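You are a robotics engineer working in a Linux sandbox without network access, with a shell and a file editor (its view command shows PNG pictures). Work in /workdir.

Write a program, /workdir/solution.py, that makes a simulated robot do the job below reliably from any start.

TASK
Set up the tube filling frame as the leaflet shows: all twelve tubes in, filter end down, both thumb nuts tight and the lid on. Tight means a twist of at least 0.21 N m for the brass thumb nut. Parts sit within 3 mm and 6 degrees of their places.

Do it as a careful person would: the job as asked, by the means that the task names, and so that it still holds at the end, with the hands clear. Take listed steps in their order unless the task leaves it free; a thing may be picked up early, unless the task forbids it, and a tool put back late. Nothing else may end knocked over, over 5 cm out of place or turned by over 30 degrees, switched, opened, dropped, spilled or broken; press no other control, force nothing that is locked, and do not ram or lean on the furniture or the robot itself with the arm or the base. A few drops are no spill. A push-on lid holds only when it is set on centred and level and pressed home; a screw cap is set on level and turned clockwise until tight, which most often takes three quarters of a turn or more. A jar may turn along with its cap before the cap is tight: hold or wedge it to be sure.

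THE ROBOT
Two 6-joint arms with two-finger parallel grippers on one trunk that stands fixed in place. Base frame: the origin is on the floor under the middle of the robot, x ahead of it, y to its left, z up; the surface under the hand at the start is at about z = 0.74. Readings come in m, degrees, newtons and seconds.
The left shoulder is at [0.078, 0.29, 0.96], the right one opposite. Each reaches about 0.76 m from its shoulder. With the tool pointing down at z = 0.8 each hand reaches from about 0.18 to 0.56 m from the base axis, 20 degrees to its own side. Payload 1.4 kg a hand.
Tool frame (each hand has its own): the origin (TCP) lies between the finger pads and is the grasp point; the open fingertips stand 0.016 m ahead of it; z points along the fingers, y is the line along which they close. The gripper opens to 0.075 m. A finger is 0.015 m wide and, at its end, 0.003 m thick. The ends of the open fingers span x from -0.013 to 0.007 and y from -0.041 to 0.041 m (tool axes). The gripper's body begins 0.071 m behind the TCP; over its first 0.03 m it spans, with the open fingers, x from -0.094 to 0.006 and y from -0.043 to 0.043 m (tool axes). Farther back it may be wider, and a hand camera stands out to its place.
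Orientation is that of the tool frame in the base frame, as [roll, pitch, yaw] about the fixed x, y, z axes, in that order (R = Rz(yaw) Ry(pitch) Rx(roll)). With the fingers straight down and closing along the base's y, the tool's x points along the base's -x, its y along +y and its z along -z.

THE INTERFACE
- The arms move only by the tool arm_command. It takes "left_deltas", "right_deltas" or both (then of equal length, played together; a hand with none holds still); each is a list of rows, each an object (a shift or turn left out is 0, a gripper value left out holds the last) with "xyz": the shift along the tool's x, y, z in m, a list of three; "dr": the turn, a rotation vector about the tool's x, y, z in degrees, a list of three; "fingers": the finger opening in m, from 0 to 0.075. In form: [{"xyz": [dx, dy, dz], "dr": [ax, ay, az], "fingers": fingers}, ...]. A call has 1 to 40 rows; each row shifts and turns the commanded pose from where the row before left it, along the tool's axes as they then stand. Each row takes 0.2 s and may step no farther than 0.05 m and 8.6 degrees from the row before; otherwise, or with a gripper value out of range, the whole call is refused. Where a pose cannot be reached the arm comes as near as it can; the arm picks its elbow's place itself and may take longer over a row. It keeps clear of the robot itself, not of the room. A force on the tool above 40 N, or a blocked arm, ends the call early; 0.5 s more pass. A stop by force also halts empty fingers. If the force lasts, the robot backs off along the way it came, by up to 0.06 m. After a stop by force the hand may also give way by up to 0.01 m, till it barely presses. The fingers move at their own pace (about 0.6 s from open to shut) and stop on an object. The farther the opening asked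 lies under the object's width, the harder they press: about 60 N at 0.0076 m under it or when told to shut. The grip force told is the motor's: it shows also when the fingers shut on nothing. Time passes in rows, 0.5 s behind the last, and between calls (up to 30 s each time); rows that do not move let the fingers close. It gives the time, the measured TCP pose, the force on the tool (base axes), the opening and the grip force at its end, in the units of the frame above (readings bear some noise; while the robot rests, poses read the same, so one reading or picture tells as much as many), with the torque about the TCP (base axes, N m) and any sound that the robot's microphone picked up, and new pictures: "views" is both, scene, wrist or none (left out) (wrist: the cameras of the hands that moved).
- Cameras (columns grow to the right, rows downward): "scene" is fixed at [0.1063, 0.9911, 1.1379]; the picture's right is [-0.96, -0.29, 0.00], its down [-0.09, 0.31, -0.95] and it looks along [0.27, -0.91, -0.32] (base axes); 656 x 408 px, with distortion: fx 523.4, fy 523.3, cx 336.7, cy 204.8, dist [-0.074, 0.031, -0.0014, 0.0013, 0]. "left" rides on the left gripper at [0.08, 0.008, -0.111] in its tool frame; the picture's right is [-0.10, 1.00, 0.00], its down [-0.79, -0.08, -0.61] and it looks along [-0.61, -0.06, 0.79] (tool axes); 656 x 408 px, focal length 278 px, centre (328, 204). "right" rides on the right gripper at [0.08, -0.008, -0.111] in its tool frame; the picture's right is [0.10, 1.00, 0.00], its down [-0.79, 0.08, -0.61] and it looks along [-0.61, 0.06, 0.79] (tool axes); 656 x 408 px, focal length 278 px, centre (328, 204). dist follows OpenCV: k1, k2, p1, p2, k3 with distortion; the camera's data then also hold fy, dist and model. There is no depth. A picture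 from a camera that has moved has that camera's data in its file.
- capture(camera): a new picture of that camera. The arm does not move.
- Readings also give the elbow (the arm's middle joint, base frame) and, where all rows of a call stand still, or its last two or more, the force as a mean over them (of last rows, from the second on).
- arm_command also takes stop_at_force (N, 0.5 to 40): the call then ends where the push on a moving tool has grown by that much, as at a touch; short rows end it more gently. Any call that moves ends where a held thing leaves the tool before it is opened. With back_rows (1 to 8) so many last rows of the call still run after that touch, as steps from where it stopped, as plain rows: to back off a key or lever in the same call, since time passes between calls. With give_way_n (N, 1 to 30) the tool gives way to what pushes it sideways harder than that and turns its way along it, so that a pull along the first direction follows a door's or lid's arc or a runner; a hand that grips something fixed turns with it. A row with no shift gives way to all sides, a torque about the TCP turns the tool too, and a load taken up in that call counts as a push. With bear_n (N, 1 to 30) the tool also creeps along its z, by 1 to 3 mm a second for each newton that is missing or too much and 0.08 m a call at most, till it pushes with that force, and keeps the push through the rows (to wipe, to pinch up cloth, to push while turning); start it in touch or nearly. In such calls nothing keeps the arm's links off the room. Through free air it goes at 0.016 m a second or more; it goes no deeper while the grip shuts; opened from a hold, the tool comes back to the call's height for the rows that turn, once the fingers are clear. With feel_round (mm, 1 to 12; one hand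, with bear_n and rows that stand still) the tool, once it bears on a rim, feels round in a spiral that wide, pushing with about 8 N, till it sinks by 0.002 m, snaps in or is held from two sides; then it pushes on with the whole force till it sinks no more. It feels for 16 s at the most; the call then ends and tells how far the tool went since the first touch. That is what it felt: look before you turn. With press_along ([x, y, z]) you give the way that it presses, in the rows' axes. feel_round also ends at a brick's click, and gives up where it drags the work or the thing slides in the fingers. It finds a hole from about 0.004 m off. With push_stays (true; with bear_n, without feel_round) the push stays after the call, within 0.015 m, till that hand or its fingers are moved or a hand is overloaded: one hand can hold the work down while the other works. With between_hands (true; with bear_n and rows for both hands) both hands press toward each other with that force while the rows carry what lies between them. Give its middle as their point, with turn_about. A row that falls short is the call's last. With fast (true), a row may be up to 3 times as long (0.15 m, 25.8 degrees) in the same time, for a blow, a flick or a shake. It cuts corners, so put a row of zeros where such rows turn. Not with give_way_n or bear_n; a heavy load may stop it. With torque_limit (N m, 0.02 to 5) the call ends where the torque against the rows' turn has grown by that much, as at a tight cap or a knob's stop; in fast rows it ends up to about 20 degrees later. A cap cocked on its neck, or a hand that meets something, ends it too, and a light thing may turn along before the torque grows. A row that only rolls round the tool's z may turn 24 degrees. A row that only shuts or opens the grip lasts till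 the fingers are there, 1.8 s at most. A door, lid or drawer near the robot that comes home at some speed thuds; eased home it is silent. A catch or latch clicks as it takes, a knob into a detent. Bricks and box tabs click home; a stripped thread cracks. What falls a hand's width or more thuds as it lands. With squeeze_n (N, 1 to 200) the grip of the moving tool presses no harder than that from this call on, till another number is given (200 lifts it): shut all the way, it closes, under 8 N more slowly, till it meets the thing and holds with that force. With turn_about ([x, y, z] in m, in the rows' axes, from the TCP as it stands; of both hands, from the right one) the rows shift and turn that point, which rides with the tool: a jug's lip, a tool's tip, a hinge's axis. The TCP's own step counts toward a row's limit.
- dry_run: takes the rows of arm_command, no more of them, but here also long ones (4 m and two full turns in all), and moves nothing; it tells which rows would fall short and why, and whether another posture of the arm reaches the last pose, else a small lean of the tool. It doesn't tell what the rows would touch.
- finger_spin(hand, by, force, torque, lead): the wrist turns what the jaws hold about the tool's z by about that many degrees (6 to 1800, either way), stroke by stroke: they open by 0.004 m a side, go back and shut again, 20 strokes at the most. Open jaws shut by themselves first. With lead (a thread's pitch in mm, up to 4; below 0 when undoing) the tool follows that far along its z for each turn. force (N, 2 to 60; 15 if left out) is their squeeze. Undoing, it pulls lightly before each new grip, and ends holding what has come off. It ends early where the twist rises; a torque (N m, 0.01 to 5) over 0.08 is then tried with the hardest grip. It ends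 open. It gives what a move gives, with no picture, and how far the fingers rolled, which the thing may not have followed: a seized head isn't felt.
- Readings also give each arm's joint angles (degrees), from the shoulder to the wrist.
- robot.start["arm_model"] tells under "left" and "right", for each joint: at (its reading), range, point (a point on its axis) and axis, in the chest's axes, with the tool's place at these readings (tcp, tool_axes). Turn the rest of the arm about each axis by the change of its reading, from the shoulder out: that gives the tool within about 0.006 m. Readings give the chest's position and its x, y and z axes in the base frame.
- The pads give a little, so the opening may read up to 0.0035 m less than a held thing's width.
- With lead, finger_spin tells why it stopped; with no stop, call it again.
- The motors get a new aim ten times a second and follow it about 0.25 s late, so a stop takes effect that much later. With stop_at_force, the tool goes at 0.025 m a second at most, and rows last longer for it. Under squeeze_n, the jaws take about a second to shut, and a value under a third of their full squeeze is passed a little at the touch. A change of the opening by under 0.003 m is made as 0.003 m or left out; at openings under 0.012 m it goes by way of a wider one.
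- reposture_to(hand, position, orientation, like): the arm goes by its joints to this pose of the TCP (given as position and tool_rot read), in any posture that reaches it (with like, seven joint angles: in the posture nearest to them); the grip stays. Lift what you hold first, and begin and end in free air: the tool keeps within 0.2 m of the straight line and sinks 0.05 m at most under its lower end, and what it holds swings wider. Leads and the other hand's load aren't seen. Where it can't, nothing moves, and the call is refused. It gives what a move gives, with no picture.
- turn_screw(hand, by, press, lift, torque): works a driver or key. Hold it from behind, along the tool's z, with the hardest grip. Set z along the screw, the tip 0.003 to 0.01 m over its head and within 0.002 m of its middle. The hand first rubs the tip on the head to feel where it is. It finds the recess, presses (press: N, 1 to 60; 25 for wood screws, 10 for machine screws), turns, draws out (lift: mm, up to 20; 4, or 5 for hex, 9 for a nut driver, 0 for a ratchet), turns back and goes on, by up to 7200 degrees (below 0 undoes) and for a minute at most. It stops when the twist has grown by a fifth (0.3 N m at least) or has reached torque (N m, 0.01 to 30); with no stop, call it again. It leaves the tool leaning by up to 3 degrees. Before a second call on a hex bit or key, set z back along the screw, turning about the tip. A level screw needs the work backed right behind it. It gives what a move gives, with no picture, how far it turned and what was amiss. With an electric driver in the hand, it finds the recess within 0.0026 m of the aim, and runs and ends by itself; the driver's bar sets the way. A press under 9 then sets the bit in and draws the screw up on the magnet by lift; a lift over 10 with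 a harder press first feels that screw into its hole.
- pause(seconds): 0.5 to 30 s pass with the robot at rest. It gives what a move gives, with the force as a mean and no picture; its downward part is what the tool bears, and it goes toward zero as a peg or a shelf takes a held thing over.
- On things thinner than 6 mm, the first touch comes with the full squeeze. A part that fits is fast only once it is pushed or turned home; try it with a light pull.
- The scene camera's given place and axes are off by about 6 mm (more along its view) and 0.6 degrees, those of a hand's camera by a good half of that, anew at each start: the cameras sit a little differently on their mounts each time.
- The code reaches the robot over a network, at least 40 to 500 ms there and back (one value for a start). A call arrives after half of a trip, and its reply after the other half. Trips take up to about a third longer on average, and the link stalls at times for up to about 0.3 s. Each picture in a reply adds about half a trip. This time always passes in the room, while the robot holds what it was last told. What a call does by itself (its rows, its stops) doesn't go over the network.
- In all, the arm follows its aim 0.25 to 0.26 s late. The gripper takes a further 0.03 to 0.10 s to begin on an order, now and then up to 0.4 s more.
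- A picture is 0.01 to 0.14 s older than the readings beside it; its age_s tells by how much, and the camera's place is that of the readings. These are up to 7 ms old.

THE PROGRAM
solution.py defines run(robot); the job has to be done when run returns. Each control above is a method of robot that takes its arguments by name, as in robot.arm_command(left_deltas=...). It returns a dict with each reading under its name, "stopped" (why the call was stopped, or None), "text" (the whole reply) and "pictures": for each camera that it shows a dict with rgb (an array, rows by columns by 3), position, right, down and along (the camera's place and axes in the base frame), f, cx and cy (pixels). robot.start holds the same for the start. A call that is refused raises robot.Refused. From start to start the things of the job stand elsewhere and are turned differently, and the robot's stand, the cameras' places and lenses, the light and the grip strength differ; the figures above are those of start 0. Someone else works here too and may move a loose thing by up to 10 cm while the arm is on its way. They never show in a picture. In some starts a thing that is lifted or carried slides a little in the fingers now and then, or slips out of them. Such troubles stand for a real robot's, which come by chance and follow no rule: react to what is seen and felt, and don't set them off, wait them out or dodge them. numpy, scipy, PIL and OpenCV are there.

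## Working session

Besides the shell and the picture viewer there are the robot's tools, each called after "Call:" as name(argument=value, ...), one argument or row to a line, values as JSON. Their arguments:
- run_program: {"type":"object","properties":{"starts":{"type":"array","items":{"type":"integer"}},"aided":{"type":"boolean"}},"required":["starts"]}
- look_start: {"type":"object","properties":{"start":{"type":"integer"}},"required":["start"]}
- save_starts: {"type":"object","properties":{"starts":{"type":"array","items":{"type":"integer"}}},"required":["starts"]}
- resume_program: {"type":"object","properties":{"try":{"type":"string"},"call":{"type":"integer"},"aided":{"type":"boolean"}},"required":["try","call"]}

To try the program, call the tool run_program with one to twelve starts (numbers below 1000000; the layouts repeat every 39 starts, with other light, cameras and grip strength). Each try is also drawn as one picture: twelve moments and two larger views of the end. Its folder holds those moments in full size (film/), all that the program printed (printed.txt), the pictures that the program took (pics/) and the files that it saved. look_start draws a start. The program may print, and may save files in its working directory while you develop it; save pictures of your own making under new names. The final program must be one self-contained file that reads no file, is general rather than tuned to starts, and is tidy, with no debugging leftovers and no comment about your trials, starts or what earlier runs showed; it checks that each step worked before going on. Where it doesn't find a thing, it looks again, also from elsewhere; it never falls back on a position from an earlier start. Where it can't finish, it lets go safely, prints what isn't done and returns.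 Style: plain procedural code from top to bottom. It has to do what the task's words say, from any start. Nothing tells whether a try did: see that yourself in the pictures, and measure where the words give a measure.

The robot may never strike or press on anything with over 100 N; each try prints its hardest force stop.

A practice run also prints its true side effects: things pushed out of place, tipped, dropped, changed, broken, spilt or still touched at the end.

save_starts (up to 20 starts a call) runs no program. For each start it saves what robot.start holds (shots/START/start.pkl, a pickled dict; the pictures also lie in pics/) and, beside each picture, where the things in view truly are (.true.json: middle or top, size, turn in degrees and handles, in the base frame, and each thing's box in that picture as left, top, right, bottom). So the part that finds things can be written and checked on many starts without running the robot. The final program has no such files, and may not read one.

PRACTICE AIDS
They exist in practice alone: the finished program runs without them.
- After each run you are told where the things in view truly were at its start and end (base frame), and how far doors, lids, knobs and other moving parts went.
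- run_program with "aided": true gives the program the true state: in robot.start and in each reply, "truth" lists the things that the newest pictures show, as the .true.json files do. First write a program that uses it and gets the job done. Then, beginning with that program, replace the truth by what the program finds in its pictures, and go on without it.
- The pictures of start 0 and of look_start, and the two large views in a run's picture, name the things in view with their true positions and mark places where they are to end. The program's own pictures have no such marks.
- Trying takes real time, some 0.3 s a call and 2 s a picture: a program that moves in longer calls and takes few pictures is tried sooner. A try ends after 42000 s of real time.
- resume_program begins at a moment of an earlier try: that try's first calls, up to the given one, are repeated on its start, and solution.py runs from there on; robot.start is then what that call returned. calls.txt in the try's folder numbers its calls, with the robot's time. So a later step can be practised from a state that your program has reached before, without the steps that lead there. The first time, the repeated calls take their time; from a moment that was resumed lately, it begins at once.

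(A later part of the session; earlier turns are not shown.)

```bash
cd /workdir && cat src/b_see.py
```

```text
# ---------------------------------------------------------------- shapes of the hand and the arm

# z, front edge, back edge and thickness of a finger
FINGER = np.array([(16, 7, -5, 1.4), (-12, 8, -32, 5.9), (-20, 8, -40, 8.7), (-38, 8, -60, 16.2), (-52, 8, -94, 21.9),
                   (-64, 8, -94, 25)])
# opposite corners of the body, its motor, the wrist, the camera's stalk and the camera
HAND_BOXES = (((-96, -45, -85), (6, 45, -62)), ((-94, -22, -107), (-73, 22, -85)), ((-73, -29, -150), (-15, 29, -85)),
              ((-15, -18, -130), (76, 18, -114)), ((76, -20, -132), (100, 20, -108)))
# link, centre and radius of balls that cover the arm up to the wrist
ARM_BALLS = ([(1, (0, 0, z), 50) for z in (90, 180, 264)] + [(2, (-60, 0, z), 42) for z in (20, 75, 130, 185)]
             + [(3, (0, 0, 0), 42), (3, (0, 0, 74), 38), (3, (-40, 0, 74), 36), (3, (-70, 0, 74), 36)])


def corners(low, high):
    return np.array(list(itertools.product(*zip(low, high))), float)


def hand_pieces(opening):
    """The corners of the hand's convex pieces in the tool frame."""
    pieces = [corners(*box) for box in HAND_BOXES]
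    for side, i in itertools.product((-1, 1), range(len(FINGER) - 1)):
        pieces.append(np.array([(x, side * (opening / 2 + y), z) for z, front, back, thickness in FINGER[i:i + 2]
                                for x in (front, back) for y in (0, thickness)]))
    return np.array(pieces)


def arm_balls(hand, angles):
    frames = link_frames(hand, angles)
    return np.stack([apply(frames[link], centre) for link, centre, _ in ARM_BALLS], -2)


# ---------------------------------------------------------------- pictures


def ramp(values, low, high):
    return np.clip((values - low) / (high - low), 0, 1)


def colour_maps(hand, rgb):
    """How well each pixel fits each colour, judged against the wood of the table."""
    logs = np.log(cv2.GaussianBlur(rgb, (0, 0), 0.7) + 8)
    tones = np.stack([logs[..., 0] - logs[..., 1], logs[..., 1] - logs[..., 2], logs[..., 1]], -1)
    few = tones[::3, ::3].reshape(-1, 3)
    for window in (0.11, 0.07, 0.05):
        wood = (abs(few[:, :2] - S["wood"][hand][:2]).max(1) < window) & (few[:, 2] > 4.2)
        if wood.mean() > 0.03:
            S["wood"][hand] = np.median(few[wood], 0)
    red, yellow, light = np.moveaxis(tones - S["wood"][hand].astype(np.float32), -1, 0)
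    blue, cold = ramp(-yellow, 0.38, 0.5), ramp(-red - yellow, 0.16, 0.34)
    glare = ramp(yellow - red, 0.04, 0.16) * ramp(light, 0.2, 0.35)
    brass = np.maximum(ramp(yellow, 0.16, 0.42), glare)
    return np.array([ramp(np.hypot(red, 0.75 * yellow), 0.17, 0.09) * ramp(light, -1.0, -0.7), blue,
                     ramp(red - yellow, 0.25, 0.55), brass, brass * ramp(light, -0.3, 0.05),
                     ramp(red + yellow, 0.1, 0.5), cold * (1 - blue) * ramp(light, -0.65, -0.3),
                     ramp(-light, 0.3, 0.7) * (1 - blue) * ramp(red, 0.25, 0.1), ramp(light, -1.2, 0.8),
                     np.zeros_like(red)], np.float32)


def project(view, points):
    """Pixels of points given in the camera's frame."""
    return view["focal"] * points[..., :2] / np.maximum(points[..., 2:], 5) + view["centre"]


def robot_mask(view):
    """The pixels that the robot hides, and the picture's border."""
    mask = np.ones(view["rgb"].shape[:2], np.uint8)
    mask[4:-4, 4:-4] = 0
    to_camera = inverse(true_camera(view)[0])
    for hand in SIDE:
        pieces = apply(to_camera @ tool(hand), hand_pieces(S["opening"][hand]))
        for piece in pieces[pieces[..., 2].min(1) > 15]:
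            outline = cv2.convexHull(project(view, piece).round().astype(np.int32))
            cv2.fillConvexPoly(mask, outline, 1)
            cv2.polylines(mask, [outline], True, 1, 7)
    other = OTHER[view["hand"]]
    for centre, (_, _, radius) in zip(apply(to_camera, arm_balls(other, S["joints"][other])), ARM_BALLS):
        if centre[2] > 2 * radius:
            cv2.circle(mask, project(view, centre).astype(int), int(view["focal"] * radius / centre[2]), 1, -1)
    return mask > 0


def make_view(hand, picture):
    rgb = picture["rgb"].astype(np.float32)
    view = dict(hand=hand, joints=S["joints"][hand], rgb=rgb, maps=colour_maps(hand, rgb), focal=picture["f"],
                centre=np.array([picture["cx"], picture["cy"]]) - 0.5)
    view["mask"] = robot_mask(view)
    note_camera(view)
    return view


def note_camera(view):
    view["camera"], view["play"] = true_camera(view)[0], S["arms"][ARM_SLOT[view["hand"]]][PLAY].copy()


def pixel_index(view, pixels):
    rows, columns = view["mask"].shape
    return (pixels[..., 1] + 0.5).astype(int).clip(0, rows - 1), (pixels[..., 0] + 0.5).astype(int).clip(0, columns - 1)


def edge_table(part):
    """Rows of point, tangent, the two faces' normals, outward direction, colour, solid, edge number and spacing."""
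    rows, up, number = [], np.array([0.0, 0, 1]), itertools.count()

    def add(points, tangent, first, second, outward, colour, solid):
        columns = [np.broadcast_to(v, points.shape) for v in (points, tangent, first, second, outward)]
        tail = (colour, solid, next(number), length(points[1] - points[0]))
        rows.append(np.c_[np.hstack(columns), np.tile(tail, (len(points), 1))])

    def circle(count):
        angles = np.arange(count) * 2 * np.pi / count
        return np.c_[np.cos(angles), np.sin(angles), np.zeros(count)]

    for solid, (form, colour, x, y, half_x, half_y, bottom, top) in enumerate(SOLIDS[part]):
        centre, half = np.array([x, y, (bottom + top) / 2]), np.array([half_x, half_y, (top - bottom) / 2])
        if form == "rod":
            rim = circle(28 if half_x > 6 else 16)
            for end in (up, -up):
                add(centre + (rim + end) * half, np.cross(up, rim), end, rim, end + rim, colour, solid)
            continue
        for axis, a, b in itertools.product(range(3), (-1, 1), (-1, 1)):
            along, first, second = np.eye(3)[axis], a * np.eye(3)[(axis + 1) % 3], b * np.eye(3)[(axis + 2) % 3]
            count = int(half[axis] / 2.8)
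            if count > 1 and (form == "box" or (first + second)[2] > 0) and (form != "rim" or axis == 0):
                steps = (np.arange(count)[:, None] + 0.5) * 2 / count - 1
                faces = (first, second, first + second) if form == "box" else (up, 0, first + second - up)
                add(centre + (first + second + steps * along) * half, along, *faces, colour, solid)
    for x, y, radius, z in HOLES.get(part, ()):
        add((x, y, z) + radius * circle(16), np.cross(up, circle(16)), up, 0, -circle(16), LIGHT, 0)
    return np.vstack(rows)


def face_table(part):
    """Ten planes round each solid, a little wider than it is."""
    angles = np.arange(8) * np.pi / 4
    normals = np.r_[np.c_[np.cos(angles), np.sin(angles), np.zeros(8)], [(0, 0, 1), (0, 0, -1)]]
    offsets = []
    for form, _, x, y, half_x, half_y, bottom, top in SOLIDS[part]:
        width = np.full(8, half_x) if form == "rod" else abs(normals[:8, :2]) @ (half_x, half_y)
        offsets.append(np.r_[width + 1.2 + normals[:8, :2] @ (x, y), top, -bottom])
    return normals, np.array(offsets)


EDGES = {part: edge_table(part) for part in SOLIDS}
FACES = {part: face_table(part) for part in SOLIDS}


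def occluders(camera):
    """The faces of all solids in the camera's frame, and whose they are."""
    normals, offsets, owners = [np.zeros((0, 10, 3))], [np.zeros((0, 10))], []
    for name in S["pose"]:
        pose = inverse(camera) @ where(name)
        turned, distances = FACES[kind(name)][0] @ pose[:3, :3].T, FACES[kind(name)][1]
        normals.append(np.broadcast_to(turned, distances.shape + (3,)))
        offsets.append(distances + turned @ pose[:3, 3])
        owners += [10 * PARTS.index(name) + solid for solid in range(len(distances))]
    return np.concatenate(normals), np.concatenate(offsets), np.array(owners, int)


def hidden(blockers, points, owners):
    normals, offsets, others = blockers
    slopes = normals @ points.T
    crossings = offsets[..., None] / np.where(abs(slopes) < 1e-9, 1e-9, slopes)
    enter = np.where(slopes < 0, crossings, 0).max(1)
    leave = np.where(slopes > 0, crossings, np.inf).min(1)
    return ((enter < leave) & (enter < 1 - 1.5 / length(points)) & (others[:, None] != owners)).any(0)


def edge_rows(name, eye):
    """The rows of the edge table that show from a point, and the flanks of round solids; for a hand, its fingers."""
    if name in SIDE:
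        zs = np.arange(10.0, -50, -1.5)
        ys = S["opening"][name] / 2 + np.interp(-zs, -FINGER[:, 0], FINGER[:, 3])
        return np.array([(8, side * y, z, 0, side * rise, -1.5, *[0, side, 0] * 3, BLACK, 0, side * (9 - z // 20), 1.5)
                         for y, z, rise in zip(ys, zs, np.gradient(ys)) for side in (-1, 1)])
    table = EDGES[kind(name)]
    rays = unit(eye - table[:, :3])
    rows = [table[((rays * table[:, 6:9]).sum(1) > 0.08) != ((rays * table[:, 9:12]).sum(1) > 0.08)]]
    for solid, (form, colour, x, y, radius, _, bottom, top) in enumerate(SOLIDS[kind(name)]):
        offset = eye[:2] - (x, y)
        if form == "rod" and length(offset) > radius + 25:
            zs = np.arange(bottom + 3, top - 1, 4)
            for side in (-1, 1):
                angle = np.arctan2(offset[1], offset[0]) + side * np.arccos(radius / length(offset))
                out = (np.cos(angle), np.sin(angle), 0)
                row = np.tile((x + radius * out[0], y + radius * out[1], 0, 0, 0, 1, *out * 3, colour, solid,
                               40 + 2 * solid + (side > 0), 0), (len(zs), 1))
                row[:, 2], row[:, 18] = zs, 4 * np.cos(np.arctan2(eye[2] - zs, length(offset)))
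                rows.append(row)
    return np.vstack(rows)


def outline(view, name, pose, blockers):
    """The visible edge points of a part whose pose is given in the camera's frame."""
    eye = inverse(pose)[:3, 3]
    table = edge_rows(name, eye)
    points = apply(pose, table[:, :3])
    if name not in SIDE:
        seen = (points[:, 2] > 45) & ~view["mask"][pixel_index(view, project(view, points))]
        seen[seen] = ~hidden(blockers, points[seen], 10 * PARTS.index(name) + table[seen, 16])
        table, points = table[seen], points[seen]
    planes = np.cross(table[:, 3:6], table[:, :3] - eye)
    planes *= np.sign((planes * table[:, 12:15]).sum(1))[:, None]
    normals = planes @ pose[:2, :3].T
    scale = view["focal"] / points[:, 2]
    slopes = planes * (scale / (length(normals) + 1e-9))[:, None]
    return dict(local=table[:, :3], points=points, pixels=project(view, points), normals=unit(normals), scale=scale,
                slopes=np.c_[np.cross(table[:, :3], slopes), slopes], colour=table[:, 15].astype(int),
                edge=table[:, 17].astype(int), weight=np.minimum(1, table[:, 18] * scale / 3))


def sample(image, pixels):
    pixels = pixels.astype(np.float32)
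    return cv2.remap(image, pixels[..., 0], pixels[..., 1], cv2.INTER_CUBIC, borderMode=cv2.BORDER_REPLICATE)


def find_edges(view, line, reach):
    """How far along its normal each edge point has a step from its colour, and whether it has one."""
    steps = np.arange(-reach - 2, reach + 2.01, 0.5)
    pixels = line["pixels"][:, None] + steps[:, None] * line["normals"][:, None]
    along = line["normals"][:, None, ::-1] * (-0.8, 0.8)
    profile = np.mean([sample(view["rgb"], pixels + k * along) for k in (-1, 0, 1)], 0).clip(0, 255)
    linear = (profile / 255) ** 2.2
    slope = length(linear[:, 4:-2] - linear[:, 2:-4])
    contrast = length(profile[:, 6:-2] - profile[:, 2:-6])
    colour = view["maps"][(line["colour"][:, None], *pixel_index(view, pixels))]
    fall = np.where(line["colour"][:, None] == ANY, 0.3, colour[:, :-8] - colour[:, 8:])
    peak = (slope[:, 1:-1] >= slope[:, 2:]) & (slope[:, 1:-1] > slope[:, :-2]) & (contrast > 10) & (fall > 0.05)
    score = peak * np.minimum(contrast, 60) * np.minimum(fall, 0.5) * np.exp(-(steps[4:-4] / reach) ** 2)
    rows, best = np.arange(len(score)), score.argmax(1)
    before, middle, after = (slope[rows, best + k] for k in range(3))
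    offsets = steps[4:-4][best] + 0.25 * (before - after) / np.minimum(before - 2 * middle + after, -1e-9)
    found = score.max(1) > 0
    return np.where(found, offsets, 0), found


def relative(view, name):
    """A part's pose in the camera's frame, and how that depends on the filter's state."""
    camera, camera_jacobian = true_camera(view)
    pose, jacobian = where_with_jacobian(name)
    return inverse(camera) @ pose, adjoint(inverse(pose)) @ (jacobian - camera_jacobian)


def coarse_step(view, lines, pose, covariance):
    """The likely shift of a part that lays its outlines best on its colours."""
    line = {key: np.concatenate([each[key] for each in lines]) for key in ("points", "normals", "colour")}
    chosen = np.flatnonzero(line["colour"] != ANY)
    chosen = chosen[::max(1, len(chosen) // 110)]
    if len(chosen) < 6:
        return np.zeros(6)
    points, normals, colour = (line[key][chosen] for key in ("points", "normals", "colour"))
    local = apply(inverse(pose), points)
    motions = np.array([np.cross(axis, local) for axis in np.eye(3)] + [axis + 0 * local for axis in np.eye(3)])
    values, vectors = np.linalg.eigh(covariance)
    factor = vectors * np.sqrt(np.maximum(values, 0))
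    motions = (factor.T @ (motions @ pose[:3, :3].T).reshape(6, -1)).astype(np.float32)
    random = np.random.default_rng(0)
    tries = np.r_[np.zeros((1, 6)), random.normal(size=(1500, 6)) * 1.2]
    for width in (0.5, 0.35, 0.22, 0.14, 0.09, 0.05, 0.03):
        pixels = project(view, points + (tries.astype(np.float32) @ motions).reshape(len(tries), -1, 3))
        inside, outside = (view["maps"][(colour, *pixel_index(view, pixels + k * normals))] for k in (-1.6, 1.6))
        score = np.where(colour == LIGHT, 0.3 + 1.5 * (inside - outside), inside * (1 - 0.7 * outside))
        score = np.where(view["mask"][pixel_index(view, pixels)], 0.35, score).mean(1) - 0.004 * (tries ** 2).sum(1)
        best = tries[np.argsort(-score)[:12]]
        tries = np.r_[best, np.repeat(best, 25, 0) + random.normal(size=(300, 6)) * width]
    return factor @ best[0]


def match(view, name, pose, covariance, step, blockers, reaches):
    """Lay a part's edges on those in the picture. Gives its shift, what that tells, and the share that fits."""
    for reach in reaches:
        line = outline(view, name, pose @ to_pose(step), blockers)
        if line["weight"].sum() < 5:
            return step, None, 0.0
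        offsets, found = find_edges(view, line, reach)
        found &= (line["colour"] != ANY) | (reach < 5)
        slopes, errors, start = line["slopes"], offsets, step
        members = line["edge"] == np.unique(line["edge"])[:, None]
        firmness = 1 / (0.2 ** 2 + (0.15 * line["scale"].mean()) ** 2)
        for tolerance in (reach / 2, reach / 3, reach / 4):
            weights = found * line["weight"] / 0.4 ** 2 / (1 + (errors / tolerance) ** 2) ** 2
            sums = (members * weights) @ slopes
            weighted = slopes.T * weights - (sums.T / (members @ weights + firmness)) @ (members * weights)
            information = weighted @ slopes
            step = covariance @ np.linalg.solve(np.eye(6) + information @ covariance,
                                                weighted @ (offsets + slopes @ start))
            errors = offsets - slopes @ (step - start)
    weights = line["weight"] * np.where(line["colour"] == ANY, 0.5, 1)
    return step, information, weights @ (found & (abs(errors) < 1.0)) / weights.sum()


def fit(view, name, needed=0.6, search=False):
    """Correct the filter by one part in one picture. Gives the share of its edges that fit, None if it is hidden."""
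    camera = true_camera(view)[0]
    pose, jacobian = relative(view, name)
    covariance = jacobian @ S["cov"] @ jacobian.T
    blockers = occluders(camera)
    line = outline(view, name, pose, blockers)
    if line["weight"].sum() < 7:
        return None
    step, reaches = np.zeros(6), (3.5, 2.5, 2)
    if name in SIDE:
        reaches = (18, 12, 7, 4, 2.5)
    elif search or np.percentile(((line["slopes"] @ covariance) * line["slopes"]).sum(1), 80) > 1.6 ** 2:
        lines = [outline(view, each, inverse(camera) @ where(each), blockers) for each in family(name)]
        step, reaches = coarse_step(view, lines, pose, covariance), (6, 5, 4, 3, 2)
        blockers = occluders(camera @ pose @ inverse(pose @ to_pose(step)))
    step, information, share = match(view, name, pose, covariance, step, blockers, reaches)
    precision = np.linalg.inv(covariance + 1e-12 * np.eye(6))
    if share < needed or step @ precision @ step > 40:
        return min(share, needed - 0.01)
    cross = S["cov"] @ jacobian.T
    shrink(cross, covariance, information)
    goal = pose @ to_pose(step)
    for _ in range(1 if length(step[3:]) < 2 else 3):
        correct(cross @ precision @ to_step(inverse(relative(view, name)[0]) @ goal))
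    S["fits"][id(view), name] = (goal, information, precision @ step)
    return share


def shrink(cross, covariance, information):
    S["cov"] -= cross @ np.linalg.solve(np.eye(6) + information @ covariance, information) @ cross.T
    S["cov"] = (S["cov"] + S["cov"].T) / 2


def revisit(view):
    """Give the filter the play that the arm had in an earlier picture."""
    age_filter(view["hand"], np.inf)
    S["arms"][ARM_SLOT[view["hand"]]][PLAY] = view["play"]


def solve_afresh(views, prior, play):
    """Run the filter anew over the fits made so far, about its present estimate, to rid it of early mistakes."""
    S["cov"][:] = 0
    S["cov"][:60, :60] = prior["cov"][:60, :60]
    for name in children(None):
        pose = where(name)
        set_pose(name, None, flat(pose[0, 3], pose[1, 3], heading(pose)), on_table(10, 30))
        for child in children(name):
            loosen(child, spread((0.3, 0.3, 1), 0.3))
    change = np.r_[prior["arms"] - S["arms"], np.zeros(6 * len(PARTS))]
    for view in views:
        slot = np.arange(60)[ARM_SLOT[view["hand"]]][PLAY]
        S["arms"][slot] = change[slot] = S["cov"][slot] = S["cov"][:, slot] = 0
        S["cov"][slot, slot] = (play * PLAY_SPREAD) ** 2
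        for name in PARTS:
            if (id(view), name) in S["fits"]:
                goal, information, pull = S["fits"][id(view), name]
                pose, jacobian = relative(view, name)
                cross = S["cov"] @ jacobian.T
                miss = pull + information @ (to_step(inverse(pose) @ goal) - jacobian @ change)
                change += cross @ np.linalg.solve(np.eye(6) + information @ jacobian @ cross, miss)
                shrink(cross, jacobian @ cross, information)
    correct(change)


def remember():
    return {key: S[key].copy() for key in ("arms", "cov", "pose", "parent", "fits")}


def probes(name, rest):
    """Points on a resting part's colour, and points round it (x, y, outward x and y, near and far height)."""
    _, colour, x, y, half_x, half_y, bottom, top = SOLIDS[kind(name)][0]
    box = apply(rest, corners((x - half_x, y - half_y, bottom), (x + half_x, y + half_y, top)))
    (x, y, _), half, top = box.mean(0), np.ptp(box, axis=0) / 2, box[:, 2].max()
    xs, ys = (np.linspace(-1, 1, 2 + int(h / 12)) * max(0.62 * h, h - 6) if h > 5 else [0] for h in half[:2])
    inside = [(x + u, y + v, top - 1) for u in xs for v in ys]
    if half[2] > 20:
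        inside += [(x, y, z) for z in np.linspace(5, top - 12, 6)]
    around = [(x + u, y + k * (half[1] + 7), 0, k, 0, top) for u in xs for k in (-1, 1)]
    around += [(x + k * (half[0] + 7), y + v, k, 0, 0, top) for v in ys for k in (-1, 1)]
    return colour, np.array(inside), np.array(around)


def tube_probes(places, gaps):
    return (PALE, np.array([(x, y, z) for x, y in places for z in (45, 70, 98)]),
            np.array([(x, y, 0, 0, 60, 60) for x, y in gaps]))


def known_pixels(view, skip):
    """The pixels that the robot or parts other than these hide."""
    mask = view["mask"].astype(np.uint8)
    to_camera = inverse(true_camera(view)[0])
    for name in S["pose"]:
        for _, _, x, y, half_x, half_y, bottom, top in SOLIDS[kind(name)] if name not in skip else ():
            box = corners((x - half_x, y - half_y, bottom), (x + half_x, y + half_y, top))
            box = apply(to_camera @ where(name), box)
            if box[:, 2].min() > 20:
                hull = cv2.convexHull(project(view, box).round().astype(np.int32))
                cv2.fillConvexPoly(mask, hull, 1)
                cv2.polylines(mask, [hull], True, 1, 2)
    return mask > 0


def colour_score(views, masks, tries, colour, inside, around, wood_share=0.0):
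    """How well parts at these places (x, y, yaw) agree with the colours of the pictures."""
    poses, sums = flat(*tries.T).astype(np.float32), np.zeros((4, len(tries)))
    backs = inverse(poses)
    for view, mask in zip(views, masks):
        seen_from = inverse(view["camera"]).astype(np.float32) @ poses
        facing = ((apply(backs, view["camera"][:3, 3])[:, None, :2] - around[:, :2]) * around[:, 2:4]).sum(2) > 0
        ring = np.dstack([np.tile(around[:, :2], (len(tries), 1, 1)), np.where(facing, around[:, 4], around[:, 5])])
        on, off = (pixel_index(view, project(view, apply(seen_from, points))) for points in (inside, ring))
        clear = (1 - view["maps"][colour][off]) * (1 - wood_share + wood_share * view["maps"][WOOD][off])
        weight = np.minimum(1, 400 / length(seen_from[:, :3, 3])) ** 3
        sums += weight * np.array([(view["maps"][colour][on] * ~mask[on]).mean(1), (~mask[on]).mean(1),
                                   (clear * ~mask[off]).mean(1), (~mask[off]).mean(1)])
    return sums[0] / (sums[1] + 0.4 * np.maximum(1 - sums[1], 0.3)) * (sums[2] + 0.06) / (sums[3] + 0.1)


def candidates(views, name, rest, near, radius):
    """Likely poses of a part on the table by its colour, best first. The rack is known by its tubes."""
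    if name == "rack":
        places = np.array([S["pose"][tube][:2, 3] for tube in children(name)])
        pattern = tube_probes(places, [(x, y) for x in (-112, -96, -64, -32, 0, 32, 64, 96, 112) for y in (-18, 18)])
    else:
        pattern = probes(name, rest) + (0.6,)
    masks, spots = [known_pixels(view, family(name)) for view in views], []
    for view, mask in zip(views, masks):
        camera, (rows, columns) = view["camera"], np.nonzero((view["maps"][pattern[0]] > 0.6) & ~mask)
        rays = np.c_[(np.c_[columns, rows] - view["centre"]) / view["focal"], np.ones(len(rows))] @ camera[:3, :3].T
        hits = camera[:2, 3] + rays[:, :2] * (camera[2, 3] - pattern[1][:, 2].mean()) / np.maximum(-rays[:, 2:], 1e-3)
        spots.append(hits[(length(hits - near) < radius) & (length(hits - camera[:2, 3]) < 2.2 * camera[2, 3])])
    spots = np.unique((np.vstack(spots) / 4).round() @ (1, 1j)) * 4
    if len(spots) < 4:
        return []
    random = np.random.default_rng(0)
    spots = np.c_[spots.real, spots.imag, np.zeros(len(spots))]
    if name == "rack":
        single = tube_probes([(0, 0)], [(-11, 0), (11, 0), (0, -11), (0, 11)])
        spots = spots[np.argsort(-colour_score(views, masks, spots, *single))[:80]]
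    tries = spots[random.integers(len(spots), size=8000)] + random.uniform(-np.pi, np.pi, (8000, 1)) * (0, 0, 1)
    if name == "rack":
        tries[:, :2] = (flat(*tries.T) @ shift(*-places[random.integers(len(places), size=8000)].T))[:, :2, 3]
    for width in (12, 8, 5, 3, 2, 1, 0):
        score = colour_score(views, masks, tries, *pattern)
        order, best = np.argsort(-score), []
        while len(order) and len(best) < 8:
            best.append(order[0])
            order = order[length(tries[order, :2] - tries[order[0], :2]) > 25]
        result = [flat(*tries[i]) @ rest for i in best if score[i] > max(0.35, 0.8 * score.max())]
        noise = random.normal(size=(60 * len(best), 3)) * (width, width, width / 70)
        tries = np.r_[tries[best], np.repeat(tries[best], 60, 0) + noise]
    return result[:3]


def detect(views, name, rest=np.eye(4), near=(520, 50), radius=720):
    """Search pictures for a part that rests on the table, and take it into the filter."""
    best = (0, remember())
    if name == "rack" and name not in S["pose"]:
        set_pose(name, None, flat(-2000, 0), on_table(1, 1))
        for tube, (x, y) in zip(TUBES, RACK_HOLES):
            set_pose(tube, name, where(name) @ shift(x, y, 6), spread((0.3, 0.3, 1), 0.3))
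    prepared = remember()
    for pose in candidates(views, name, rest, near, radius):
        set_pose(name, None, pose, on_table(3, 6))
        nearest = sorted(views, key=lambda view: length(view["camera"][:3, 3] - pose[:3, 3]))
        shares = []
        for view in nearest:
            if len(views) > 1:
                revisit(view)
            shares += [fit(view, member, 0.45 if member == "rack" else 0.62) for member in family(name)]
        share = np.mean([each for each in shares if each is not None] or [0])
        if share > max(best[0], 0.78 if len(views) == 1 and name != "rack" else 0.55):
            best = (share, remember())
        S.update({key: value.copy() for key, value in prepared.items()})
    S.update(best[1])
    return best[0]
```

```bash
cd /workdir && cat dev/t10.py dev/dbg.py dev/build.py dev/rob.py dev/exp0.py dev/msgs.py dev/mont.py; cat solution.py; python3 tab.py; ls runs
```

```text
import sys,build
from dbg import *
import types
def loadrun(run):
    L=pickle.load(open(f'../runs/{run}/log.pkl','rb'))
    for e in L: e['pictures']={h:dict(p,rgb=cv2.imread(f"../runs/{run}/{p['file']}")[...,::-1]) for h,p in e['pics'].items()}
    return L
for s in sys.argv[1:]:
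    L=loadrun(f'007_start{s}');t=time.time()
    m.begin(types.SimpleNamespace(start=L[0]));V=[]
    for e in (L[0],L[2]):
        m.note_readings(e);print('fingers',[round(float(m.fit(m.make_view(h,e['pictures'][h]),h)),2) for h in m.SIDE],[m.S['arms'][m.ARM_SLOT[h]][21:24] for h in m.SIDE],end=' ')
    prior=m.remember();print()
    for e in L[2:]:
        m.note_readings(e)
        for h in m.SIDE: V.append(m.make_view(h,e['pictures'][h]))
    for ps,play in enumerate((8,4,1,1)):
      ims=[];m.S['fits'].clear()
      for i,v in enumerate(V):
        m.age_filter(v['hand'],10,play);o=''
        for n in list(m.S['pose']):
            r=m.fit(v,n)
            if r is not None and (n[:4]!='tube'): o+=f' {n}:{r:.2f}'
        for n in ('block','pad','lid','base'):
            if n not in m.S['pose']:
                m.note_camera(v);r=m.detect([v],n)
                if r: o+=f' +{n}:{r:.2f}'
        m.note_camera(v)
        if len(sys.argv)==2 and ps in(0,3): print(i,v['hand'],o,np.degrees(m.S['arms'][m.ARM_SLOT[v['hand']]][24:]) if ps else '')
        ims.append(overlay(v))
      if ps!=2: m.solve_afresh(V,prior,max(1,play/2))
      if ps==2:
        if len(sys.argv)==2:
            b=m.remember();m.set_pose('rack',None,m.flat(-2000,0),m.on_table(1,1))
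            for tube,(x,y) in zip(m.TUBES,m.RACK_HOLES): m.set_pose(tube,'rack',m.where('rack')@m.shift(x,y,6),m.spread((.3,.3,1),.3))
            cs=m.candidates(V,'rack',np.eye(4),(520,50),720);print([(c[:2,3],np.degrees(m.heading(c))) for c in cs])
            if cs:
                m.set_pose('rack',None,cs[0],m.on_table(3,6));I=[]
                for v in V:
                    m.revisit(v);print([m.fit(v,n) for n in m.family('rack')]);I.append(overlay(v))
                mont(I,3,'/workdir/v/m.png')
            m.S.update(b)
        print('t',round(time.time()-t,1),[(n,round(float(m.detect(V,n)),2)) for n in m.PARTS[:10] if n not in m.S['pose']])
    print(s,'time',round(time.time()-t,1),'missing',[n for n in m.PARTS[:10] if n not in m.S['pose']])
    for h in m.SIDE:
        x=m.S['arms'][m.ARM_SLOT[h]];print(h,np.degrees(x[:12]),np.degrees(x[12:15]),x[15:18],np.degrees(x[18:21]),x[21:24])
    mont(ims,3,f'/workdir/v/m{s}.png')
import cv2,numpy as np,pickle,time
import main as m
from mont import mont
np.set_printoptions(precision=2,suppress=True,linewidth=170)
def overlay(view,sc=1,names=None,label=''):
    im=view['rgb'].astype(np.uint8)[...,::-1].copy()
    e=cv2.Canny(view['mask'].astype(np.uint8)*255,1,2)>0;im[e]=(255,255,0)
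    if sc!=1: im=cv2.resize(im,None,fx=sc,fy=sc,interpolation=cv2.INTER_CUBIC)
    C=m.true_camera(view)[0];B=m.occluders(C)
    for n in names or m.S['pose']:
        L=m.outline(view,n,m.inverse(C)@m.where(n),B)
        if not len(L['pixels']): continue
        o,f=m.find_edges(view,L,2)
        for u,g in zip(L['pixels'],f&(abs(o)<1)): cv2.circle(im,tuple(np.int32(((u+.5)*sc-.5)*8)),6,(0,255,0) if g else (255,0,255),-1,cv2.LINE_AA,3)
    if label: cv2.putText(im,label,(4,im.shape[0]-8),0,.5,(0,255,255),1)
    return im
def planar(n):
    M=m.where(n);return np.r_[M[:3,3],np.degrees(m.heading(M))]
import glob
src=''.join(open(f).read() for f in sorted(glob.glob('/workdir/src/[a-z]_*.py'))).rstrip()+'\n'
open('/workdir/dev/main.py','w').write(src)
from kin import *
import pickle,cv2
class Rob:
    def __init__(s,robot):
        s.r=robot;s.last=robot.start;s.cmd={h:pose(robot.start,h) for h in SIDE};s.log=[];s.n=0
    def rec(s,r,**k):
        e={a:b for a,b in r.items() if a not in('pictures','arm_model')};e.update(k);e['cmd']={h:s.cmd[h].copy() for h in SIDE};e['pics']={}
        for c,p in r.get('pictures',{}).items():
            f=f'p{s.n:03d}_{c}.png';cv2.imwrite(f,p['rgb'][...,::-1]);e['pics'][c]=dict({a:b for a,b in p.items() if a!='rgb'},file=f);s.n+=1
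        s.log.append(e);pickle.dump(s.log,open('log.pkl','wb'))
        if 'left_position' in r: s.last=r
        if r['stopped']: print('stopped',r['stopped'])
        return r
    def rows(s,h,path):
        out=[];A=s.cmd[h]
        for B in path:
            D=inv(A)@B;out.append({'xyz':D[:3,3].tolist(),'dr':deg(rv(D)).tolist()});A=B
        s.cmd[h]=A;return out
    def jpath(s,h,M,v=0.04):
        a,b=ik(h,s.cmd[h]),ik(h,M)
        n=1
        while 1:
            P=[fk(h,a+(b-a)*i/n) for i in range(n+1)]
            if all(np.linalg.norm(B[:3,3]-A[:3,3])<v and np.linalg.norm(rv(inv(A)@B))<rad(8) for A,B in zip(P,P[1:])): return P[1:]
            n+=1
    def lpath(s,h,M,v=0.04):
        A=s.cmd[h];d=M[:3,3]-A[:3,3];w=rv(inv(A)@M);n=int(max(np.linalg.norm(d)/v,np.linalg.norm(w)/rad(8)))+1
        return [T(A[:3,:3]@ex(w*i/n),A[:3,3]+d*i/n) for i in range(1,n+1)]
    def go(s,h,M,v=0.04,lin=False,fingers=None,still=1,tag='',**k):
        rows=s.rows(h,(s.lpath if lin else s.jpath)(h,M,v))+[{'xyz':[0,0,0]}]*still
        if fingers is not None: rows[0]=dict(rows[0],fingers=fingers)
        while len(rows)>40:
            s.r.arm_command(**{h+'_deltas':rows[:40]});rows=rows[40:]
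        return s.rec(s.r.arm_command(**{h+'_deltas':rows},**k),hand=h,tag=tag)
    def grip(s,h,f,n=3,tag='',**k):
        return s.rec(s.r.arm_command(**{h+'_deltas':[{'fingers':f}]+[{'xyz':[0,0,0]}]*n},**k),hand=h,tag=tag)
    def show(s,h,t=''):
        r=s.last;D=inv(s.cmd[h])@pose(r,h)
        print(t,r['time_s'],r[h+'_position'],'err mm',np.round(1e3*(pose(r,h)-s.cmd[h])[:3,3],1),'deg',np.round(deg(rv(D)),1),'F',r[h+'_contact_force'],'q',r[h+'_joint angles'],r[h+'_opening'],r[h+'_finger_force'])
def viewpose(h,target,dist,yaw,tilt,side=0,pix=(328,130)):
    R=down(yaw,tilt,side);C=T(R)@CAM[h];d=np.array([(pix[0]-328)/277.6,(pix[1]-204)/277.6,1]);d/=np.linalg.norm(d)
    return T(R,np.array(target)-dist*C[:3,:3]@d-C[:3,3])
from cal0 import *
X0=pickle.load(open('/workdir/dev/cal0.pkl','rb'))
P0=dict(base=planar(.3916,-.0071,.0153),pad=planar(.5681,.3642,-1.7367),block=planar(.4473,.3402,-1.7052),rack=planar(.3111,.2651,-1.4161),
 s1=planar(.3985,.1641,0),s2=planar(.5302,-.2778,0),tray=planar(.6139,-.1979,1.6335),lid=planar(.3821,-.1636,.9647),n1=planar(.2528,-.2773,0),n2=planar(.3533,-.3736,0))
class Ex(Rob):
    def true(s,h): return tool(h,ik(h,pose(s.last,h)),X0[h])
    def to(s,h,M,fix=0,**k):
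        A=toread(h,M,X0[h]);r=s.go(h,s.bias(h)@A if k.pop('keep',0) else A,**k)
        for _ in range(fix):
            E=inv(pose(s.last,h))@A
            r=s.go(h,s.cmd[h]@E,lin=True,still=1)
        return r
    def by(s,h,d,**k): return s.go(h,T(p=d)@s.cmd[h],lin=True,**k)
    def sh(s,h,t=''):
        r=s.last;M=s.true(h)
        print(t,r['time_s'],'true',np.round(1e3*(M[:3,3]-[0,0,.74]),1),'lag',np.round(1e3*(pose(r,h)-s.cmd[h])[:3,3],1),'F',r[h+'_contact_force'],'T',r[h+'_torque'],'op',r[h+'_opening'],r[h+'_finger_force'])
def at(X,p,yaw=0,tilt=0): return X@T(down(yaw,tilt),p)
def tr(r,*names):
    o=''
    for t in r.get('truth',[]):
        if any(n in t['name'] for n in names): o+=f" {t['name'].split()[-1]} {np.round(np.array(t['centre'])*1e3-[0,0,740],1)} {t['yaw']}"
    print('   truth',o)
def tip(R,p):
    # pose whose lowest fingertip corner is at p
    c=np.array([[x,0,.016] for x in(-.005,.007)])@R[:3,:3].T
    return T(R[:3,:3],np.array(p)-c[c[:,2].argmin()])
def resume(robot,run,i=-1):
    R=Ex(robot);L=pickle.load(open(f'/workdir/runs/{run}/log.pkl','rb'));R.cmd=L[i]['cmd'];R.last=[e for e in L[:len(L)+i+1 if i<0 else i+1] if 'left_position' in e][-1];return R
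def fine(R,h,M,off=np.eye(4),tol=.0005,n=8,**k):
    # bring point `off` of the tool to where M has it, by readings
    for i in range(n):
        d=(M@off)[:3,3]-(R.true(h)@off)[:3,3];w=rv(M@inv(R.true(h)))
        if np.linalg.norm(d[:2])<tol and abs(d[2])<.002 and np.linalg.norm(w)<rad(1.2): break
        p=(R.cmd[h]@off)[:3,3];W=ex(w*.8) if np.linalg.norm(w)>rad(.8) else np.eye(3)
        R.go(h,T(p=p+d*.8)@T(W)@T(p=-p)@R.cmd[h],lin=True)
    print('fine',i,np.round(d*1e3,1),np.round(deg(w),1))
def peck(R,h,D,G,depth=.008,step=.0012):
    for o in [(0,0)]+[(np.cos(a),np.sin(a)) for a in np.arange(6)*np.pi/3]+[(2*np.cos(a),2*np.sin(a)) for a in np.arange(12)*np.pi/6]:
        M=T(p=(o[0]*step,o[1]*step,0))@D@G
        fine(R,h,M,inv(G));C=R.cmd[h].copy()
        R.by(h,(0,0,-depth),v=.0015);R.sh(h,f'peck{np.round(o,1)}')
        if R.last[h+'_contact_force'][2]<4: return True
        R.go(h,C,lin=True)
import pickle,sys
L=pickle.load(open(sys.argv[1]+'/log.pkl','rb'))
for i,e in enumerate(L):
    t=[l for l in e['text'].split('\n') if not l.startswith(('left_','right_','chest','time_s','taken')) and 'joints allow' not in l and 'picture' not in l]
    if t: print(i,t)
import cv2,sys,numpy as np
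def mont(ims,cols,out,sc=1,labels=None):
    ims=[cv2.imread(i) if isinstance(i,str) else i for i in ims]
    ims=[cv2.resize(i,None,fx=sc,fy=sc,interpolation=cv2.INTER_CUBIC if sc>1 else cv2.INTER_AREA) if sc!=1 else i.copy() for i in ims]
    if labels:
        for i,l in zip(ims,labels): cv2.putText(i,str(l),(4,16),0,0.55,(255,0,255),2)
    H=max(i.shape[0] for i in ims);W=max(i.shape[1] for i in ims)
    ims=[cv2.copyMakeBorder(i,0,H-i.shape[0],0,W-i.shape[1],0) for i in ims]
    while len(ims)%cols: ims.append(ims[0]*0)
    cv2.imwrite(out,np.vstack([np.hstack(ims[i:i+cols]) for i in range(0,len(ims),cols)]))
if __name__=='__main__':
    f=sys.argv[3:];mont(f,int(sys.argv[1]),'/workdir/v/m.png',float(sys.argv[2]),[x.split('/')[-1][:-4] for x in f])
import sys;sys.path.insert(0,'/workdir/dev')
from exp0 import *
def extra(r): return [l for l in r['text'].split('\n') if not l.startswith(('left_','right_','chest','time_s','taken')) and 'picture' not in l and 'allow' not in l]
def run(robot):
    R=Ex(robot);B=P0['base']
    h='right';Y=P0['tray'];A=at(Y,(-.0865,0,.027),-90,35)
    R.to(h,T(p=(-.02,0,.1))@A,fingers=.025);R.to(h,T(p=(0,0,.025))@A,lin=True,fix=1);R.to(h,A,lin=True,fix=1);R.grip(h,0,squeeze_n=200)
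    G=inv(Y)@R.true(h)
    R.by(h,(-.1,0,0.001),v=.006);Y=R.true(h)@inv(G);R.grip(h,.025);R.by(h,(0,0,.1))
    Y=planar(Y[0,3],Y[1,3],np.arctan2(Y[1,0],Y[0,0]))
    R.to(h,at(Y,(0,0,.1),0),fingers=.075);R.to(h,at(Y,(0,0,.019),0),lin=True,fix=1);R.grip(h,0,squeeze_n=200);R.sh(h,'tray');G=inv(Y)@R.true(h)
    R.by(h,(0,0,.03),v=.01);R.by(h,(-.03,0,.13))
    D=B@T(p=(0,0,.155));R.to(h,T(p=(0,0,.005))@D@G);peck(R,h,D,G,.009)
    R.by(h,(0,0,-.019),v=.004);R.grip(h,.072);R.by(h,(-.01,0,.04))
    S=P0['n2'];G=T(down(0,0),(0,0,.028))
    R.to(h,T(p=(0,0,.17))@S@G,fingers=.05);R.to(h,S@G,lin=True,fix=1);R.grip(h,0,squeeze_n=20);R.sh(h,'nut')
    G=inv(S)@R.true(h);R.by(h,(0,0,.17))
    R.go('left',viewpose('left',(0.28,0,0.89),0.33,-110,52,pix=(400,100)),fingers=0)
    D=T(rz(rad(130)),tp(B,np.array([-.112,0,.154])))
    R.to(h,T(p=(0,0,.02))@D@G);R.to(h,D@G,lin=True);peck(R,h,D,G)
    for i in range(4): R.by(h,(0,0,-.0025),v=.001);R.sh(h,'down')
    R.grip(h,.04);R.rec(robot.capture(camera='left'))
    M=R.true(h);M[2,3]=.74+.163;R.to(h,M,lin=True,fix=1);C=R.cmd[h].copy()
    for k in range(7):
        R.grip(h,0,squeeze_n=15);o=[]
        for j in range(3):
            r=R.go(h,R.cmd[h]@T(rz(rad(55))),lin=True,still=0);o+=[r[h+'_torque'][2],round(deg(rv(inv(pose(r,h))@R.cmd[h]))[2],1),r[h+'_contact_force'][2]]+extra(r)
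        print(k,r[h+'_opening'],r[h+'_finger_force'],*o)
        R.grip(h,.04,n=1);R.rec(robot.capture(camera='left'));R.go(h,C@T(rz(rad(80))),lin=True,still=0);R.go(h,C,lin=True)
 0 cam[0.11 0.99 1.14] | base 0.39 -0.01 -179 | pad 0.57 0.36 -100 | block 0.45 0.34 -98 | sleeve 0.40 0.16 71 | rack 0.31 0.27 -81 n12 z0.796
 1 cam[0.08 1.3  1.25] | base 0.41 0.12 -12 | pad 0.62 0.27 -90 | block 0.45 0.40 -99 | sleeve 0.43 -0.29 18 | rack 0.31 0.32 -81 n12 z0.796
 2 cam[-0.07  0.94  1.11] | base 0.38 0.16 88 | pad 0.58 0.44 -89 | block 0.50 0.48 -90 | sleeve 0.43 -0.27 -169 | rack 0.34 0.45 -113 n12 z0.796
 3 cam[0.07 1.32 1.27] | base 0.53 0.09 -93 | pad 0.65 0.33 94 | block 0.50 0.41 -79 | sleeve 0.44 0.14 148 | rack 0.35 0.37 -85 n12 z0.796
 4 cam[0.3  0.99 1.27] | base 0.64 0.13 167 | pad 0.73 0.43 -73 | block 0.61 0.44 -90 | sleeve 0.56 -0.03 75 | rack 0.50 0.35 -92 n12 z0.796
 5 cam[-0.24  1.36  1.14] | base 0.53 0.08 -166 | pad 0.66 0.51 90 | block 0.50 0.44 -101 | sleeve 0.43 0.20 -142 | rack 0.37 0.44 -97 n12 z0.796
 6 cam[0.06 0.92 1.08] | base 0.49 -0.17 -90 | pad 0.61 0.31 -93 | block 0.52 0.27 -87 | sleeve 0.37 -0.45 -99 | rack 0.37 0.22 -84 n12 z0.796
 7 cam[-0.07 -0.86  1.24] | base 0.56 -0.04 -2 | pad 0.70 0.21 84 | block 0.55 0.28 -89 | sleeve 0.41 0.07 148 | rack 0.39 0.22 -96 n12 z0.796
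 8 cam[-0.2  -1.21  1.35] | base 0.53 -0.07 169 | pad 0.64 0.14 100 | block 0.50 0.45 -101 | sleeve 0.46 -0.21 173 | rack 0.39 0.19 -90 n12 z0.796
 9 cam[-0.01  0.86  1.24] | base 0.50 0.00 -100 | pad 0.59 0.33 -82 | block 0.45 0.29 -84 | sleeve 0.30 -0.20 42 | rack 0.30 0.30 -84 n12 z0.796
10 cam[0.08 0.88 1.17] | base 0.52 -0.00 -87 | pad 0.66 0.32 101 | block 0.48 0.31 -91 | sleeve 0.44 -0.06 -76 | rack 0.33 0.20 -91 n12 z0.796
11 cam[-0.01 -0.79  1.16] | base 0.52 0.05 -173 | pad 0.61 0.26 -68 | block 0.49 0.37 -90 | sleeve 0.38 -0.23 75 | rack 0.38 0.35 -93 n12 z0.796
12 cam[-0.07 -1.07  1.38] | base 0.57 -0.08 3 | pad 0.72 0.27 -89 | block 0.60 0.23 -101 | sleeve 0.40 0.05 55 | rack 0.47 0.22 -98 n12 z0.796
13 cam[ 0.3  -0.76  1.12] | base 0.47 0.21 11 | pad 0.64 0.47 -92 | block 0.50 0.50 -98 | sleeve 0.67 0.07 93 | rack 0.37 0.45 -75 n12 z0.796
14 cam[-0.94  2.44  1.64] | base 0.59 0.10 -105 | pad 0.78 0.49 137 | block 0.59 0.44 -84 | sleeve 0.51 -0.15 -138 | sleeve 0.70 -0.09 109 | rack 0.47 0.39 -79 n11 z0.796
15 cam[ 0.28 -1.04  1.08] | base 0.42 0.06 19 | pad 0.69 0.28 73 | block 0.44 0.38 92 | sleeve 0.52 -0.10 65 | rack 0.33 0.27 -81 n12 z0.796
16 cam[0.05 1.31 1.34] | base 0.52 0.16 -12 | pad 0.64 0.48 -40 | block 0.47 0.40 -93 | sleeve 0.30 0.10 101 | rack 0.34 0.39 -101 n12 z0.796
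17 cam[ 0.04 -0.85  1.07] | base 0.52 -0.11 71 | pad 0.67 0.32 -73 | block 0.54 0.27 -90 | sleeve 0.56 0.10 119 | rack 0.43 0.26 -72 n12 z0.796
18 cam[-0.21  1.23  1.37] | base 0.57 0.11 -112 | pad 0.56 0.42 111 | block 0.43 0.45 -88 | sleeve 0.26 -0.08 -121 | rack 0.32 0.31 -76 n12 z0.796
19 cam[0.27 0.88 1.26] | base 0.49 0.03 47 | pad 0.63 0.33 -103 | block 0.50 0.33 -98 | sleeve 0.61 -0.17 111 | rack 0.40 0.28 -91 n12 z0.796
20 cam[ 0.18 -0.74  1.18] | base 0.61 0.11 -174 | pad 0.66 0.41 106 | block 0.55 0.21 179 | sleeve 0.42 0.07 -29 | rack 0.47 0.41 -76 n12 z0.796
21 cam[-0.09  0.96  1.12] | base 0.51 0.14 157 | pad 0.61 0.41 -85 | block 0.45 0.44 -80 | sleeve 0.30 -0.04 45 | rack 0.30 0.34 -97 n12 z0.796
22 cam[0.13 1.16 1.38] | base 0.53 0.10 175 | pad 0.75 0.29 -76 | block 0.62 0.33 -80 | sleeve 0.47 -0.06 -36 | rack 0.46 0.28 -105 n12 z0.796
23 cam[ 0.16 -0.95  1.09] | base 0.36 -0.04 172 | pad 0.58 0.26 90 | block 0.46 0.25 -96 | sleeve 0.36 -0.30 100 | rack 0.31 0.19 -89 n12 z0.796
24 cam[-0.09  1.3   1.37] | base 0.55 0.11 -71 | pad 0.64 0.48 -96 | block 0.47 0.49 105 | sleeve 0.39 0.01 174 | rack 0.30 0.31 -77 n12 z0.796
25 cam[ 0.3  -0.13  1.82] | base 0.58 0.19 9 | pad 0.70 0.45 91 | block 0.60 0.40 -87 | sleeve 0.63 0.10 -79 | rack 0.49 0.38 -74 n12 z0.796
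26 cam[ 0.02 -0.65  1.07] | base 0.59 0.24 171 | pad 0.72 0.50 62 | block 0.55 0.47 -92 | sleeve 0.58 0.12 46 | rack 0.45 0.44 -93 n12 z0.796
27 cam[0.   0.94 1.13] | base 0.53 0.07 -10 | pad 0.67 0.40 77 | block 0.56 0.40 -94 | sleeve 0.44 0.19 -9 | rack 0.44 0.35 -81 n12 z0.796
28 cam[-0.12 -1.66  1.54] | base 0.49 -0.06 -75 | pad 0.67 0.27 92 | block 0.50 0.28 -101 | sleeve 0.62 -0.03 -44 | rack 0.36 0.22 -93 n12 z0.796
29 cam[ 0.3  -0.79  1.23] | base 0.41 -0.21 87 | pad 0.63 0.10 90 | block 0.48 0.57 25 | sleeve 0.54 0.16 177 | rack 0.39 0.27 -87 n12 z0.796
30 cam[0.09 0.89 1.22] | base 0.51 -0.00 -100 | pad 0.66 0.27 78 | block 0.52 0.34 -103 | sleeve 0.35 0.01 116 | rack 0.36 0.26 -80 n12 z0.796
31 cam[ 0.25 -0.87  1.19] | base 0.59 0.00 164 | pad 0.76 0.23 -91 | block 0.64 0.27 -93 | sleeve 0.69 -0.29 73 | rack 0.53 0.23 -93 n12 z0.796
32 cam[-0.22 -1.6   1.18] | base 0.57 0.02 -90 | pad 0.72 0.25 -88 | block 0.57 0.34 -100 | sleeve 0.59 -0.28 81 | rack 0.40 0.26 -86 n12 z0.796
33 cam[0.29 1.11 1.16] | base 0.58 0.06 -57 | pad 0.71 0.43 97 | block 0.55 0.44 70 | sleeve 0.65 -0.13 71 | rack 0.39 0.35 -71 n12 z0.796
34 cam[0.22 1.03 1.25] | base 0.51 0.19 26 | pad 0.62 0.48 87 | block 0.50 0.46 -103 | sleeve 0.34 0.27 36 | rack 0.34 0.44 -93 n12 z0.796
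35 cam[0.13 1.05 1.08] | base 0.49 0.11 -75 | pad 0.76 0.42 93 | block 0.51 0.46 -84 | sleeve 0.59 -0.14 61 | rack 0.41 0.38 -95 n12 z0.796
36 cam[0.3  0.96 1.06] | base 0.55 -0.00 -72 | pad 0.78 0.22 -112 | block 0.64 0.34 -84 | sleeve 0.44 -0.04 52 | rack 0.50 0.27 -98 n12 z0.796
37 cam[ 0.17 -1.04  1.19] | base 0.58 -0.07 -128 | pad 0.76 0.20 -96 | block 0.60 0.25 -96 | sleeve 0.41 -0.40 -19 | rack 0.45 0.21 -83 n12 z0.796
38 cam[-0.14 -1.21  1.25] | base 0.56 -0.08 73 | pad 0.71 0.29 -113 | block 0.53 0.35 -92 | sleeve 0.38 -0.06 42 | rack 0.41 0.12 -85 n12 z0.796
39 cam[ 0.06 -0.82  1.07] | base 0.39 -0.01 -179 | pad 0.57 0.36 -100 | block 0.45 0.34 -98 | sleeve 0.40 0.16 71 | rack 0.31 0.27 -81 n12 z0.796
{('black sleeve', (0.022, 0.022, 0.071)), ('red rubber pad', (0.256, 0.056, 0.008)), ('filling frame base', (0.27, 0.08, 0.151)), ('white tube block', (0.256, 0.056, 0.03)), ('cork-tipped tube', (0.008, 0.008, 0.1))}
003_start7
004_start0
005_start0
006_start0
007_start41
007_start43
007_start44
007_start53
007_start65
007_start68
007_start70
007_start75
008_start0
009_start0
010_start0
011_start0
012_start0
013_start0
014_start0
015_start0
016_start0
017_start0
018_start0
019_start0
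020_start0
021_start0
022_start0
```

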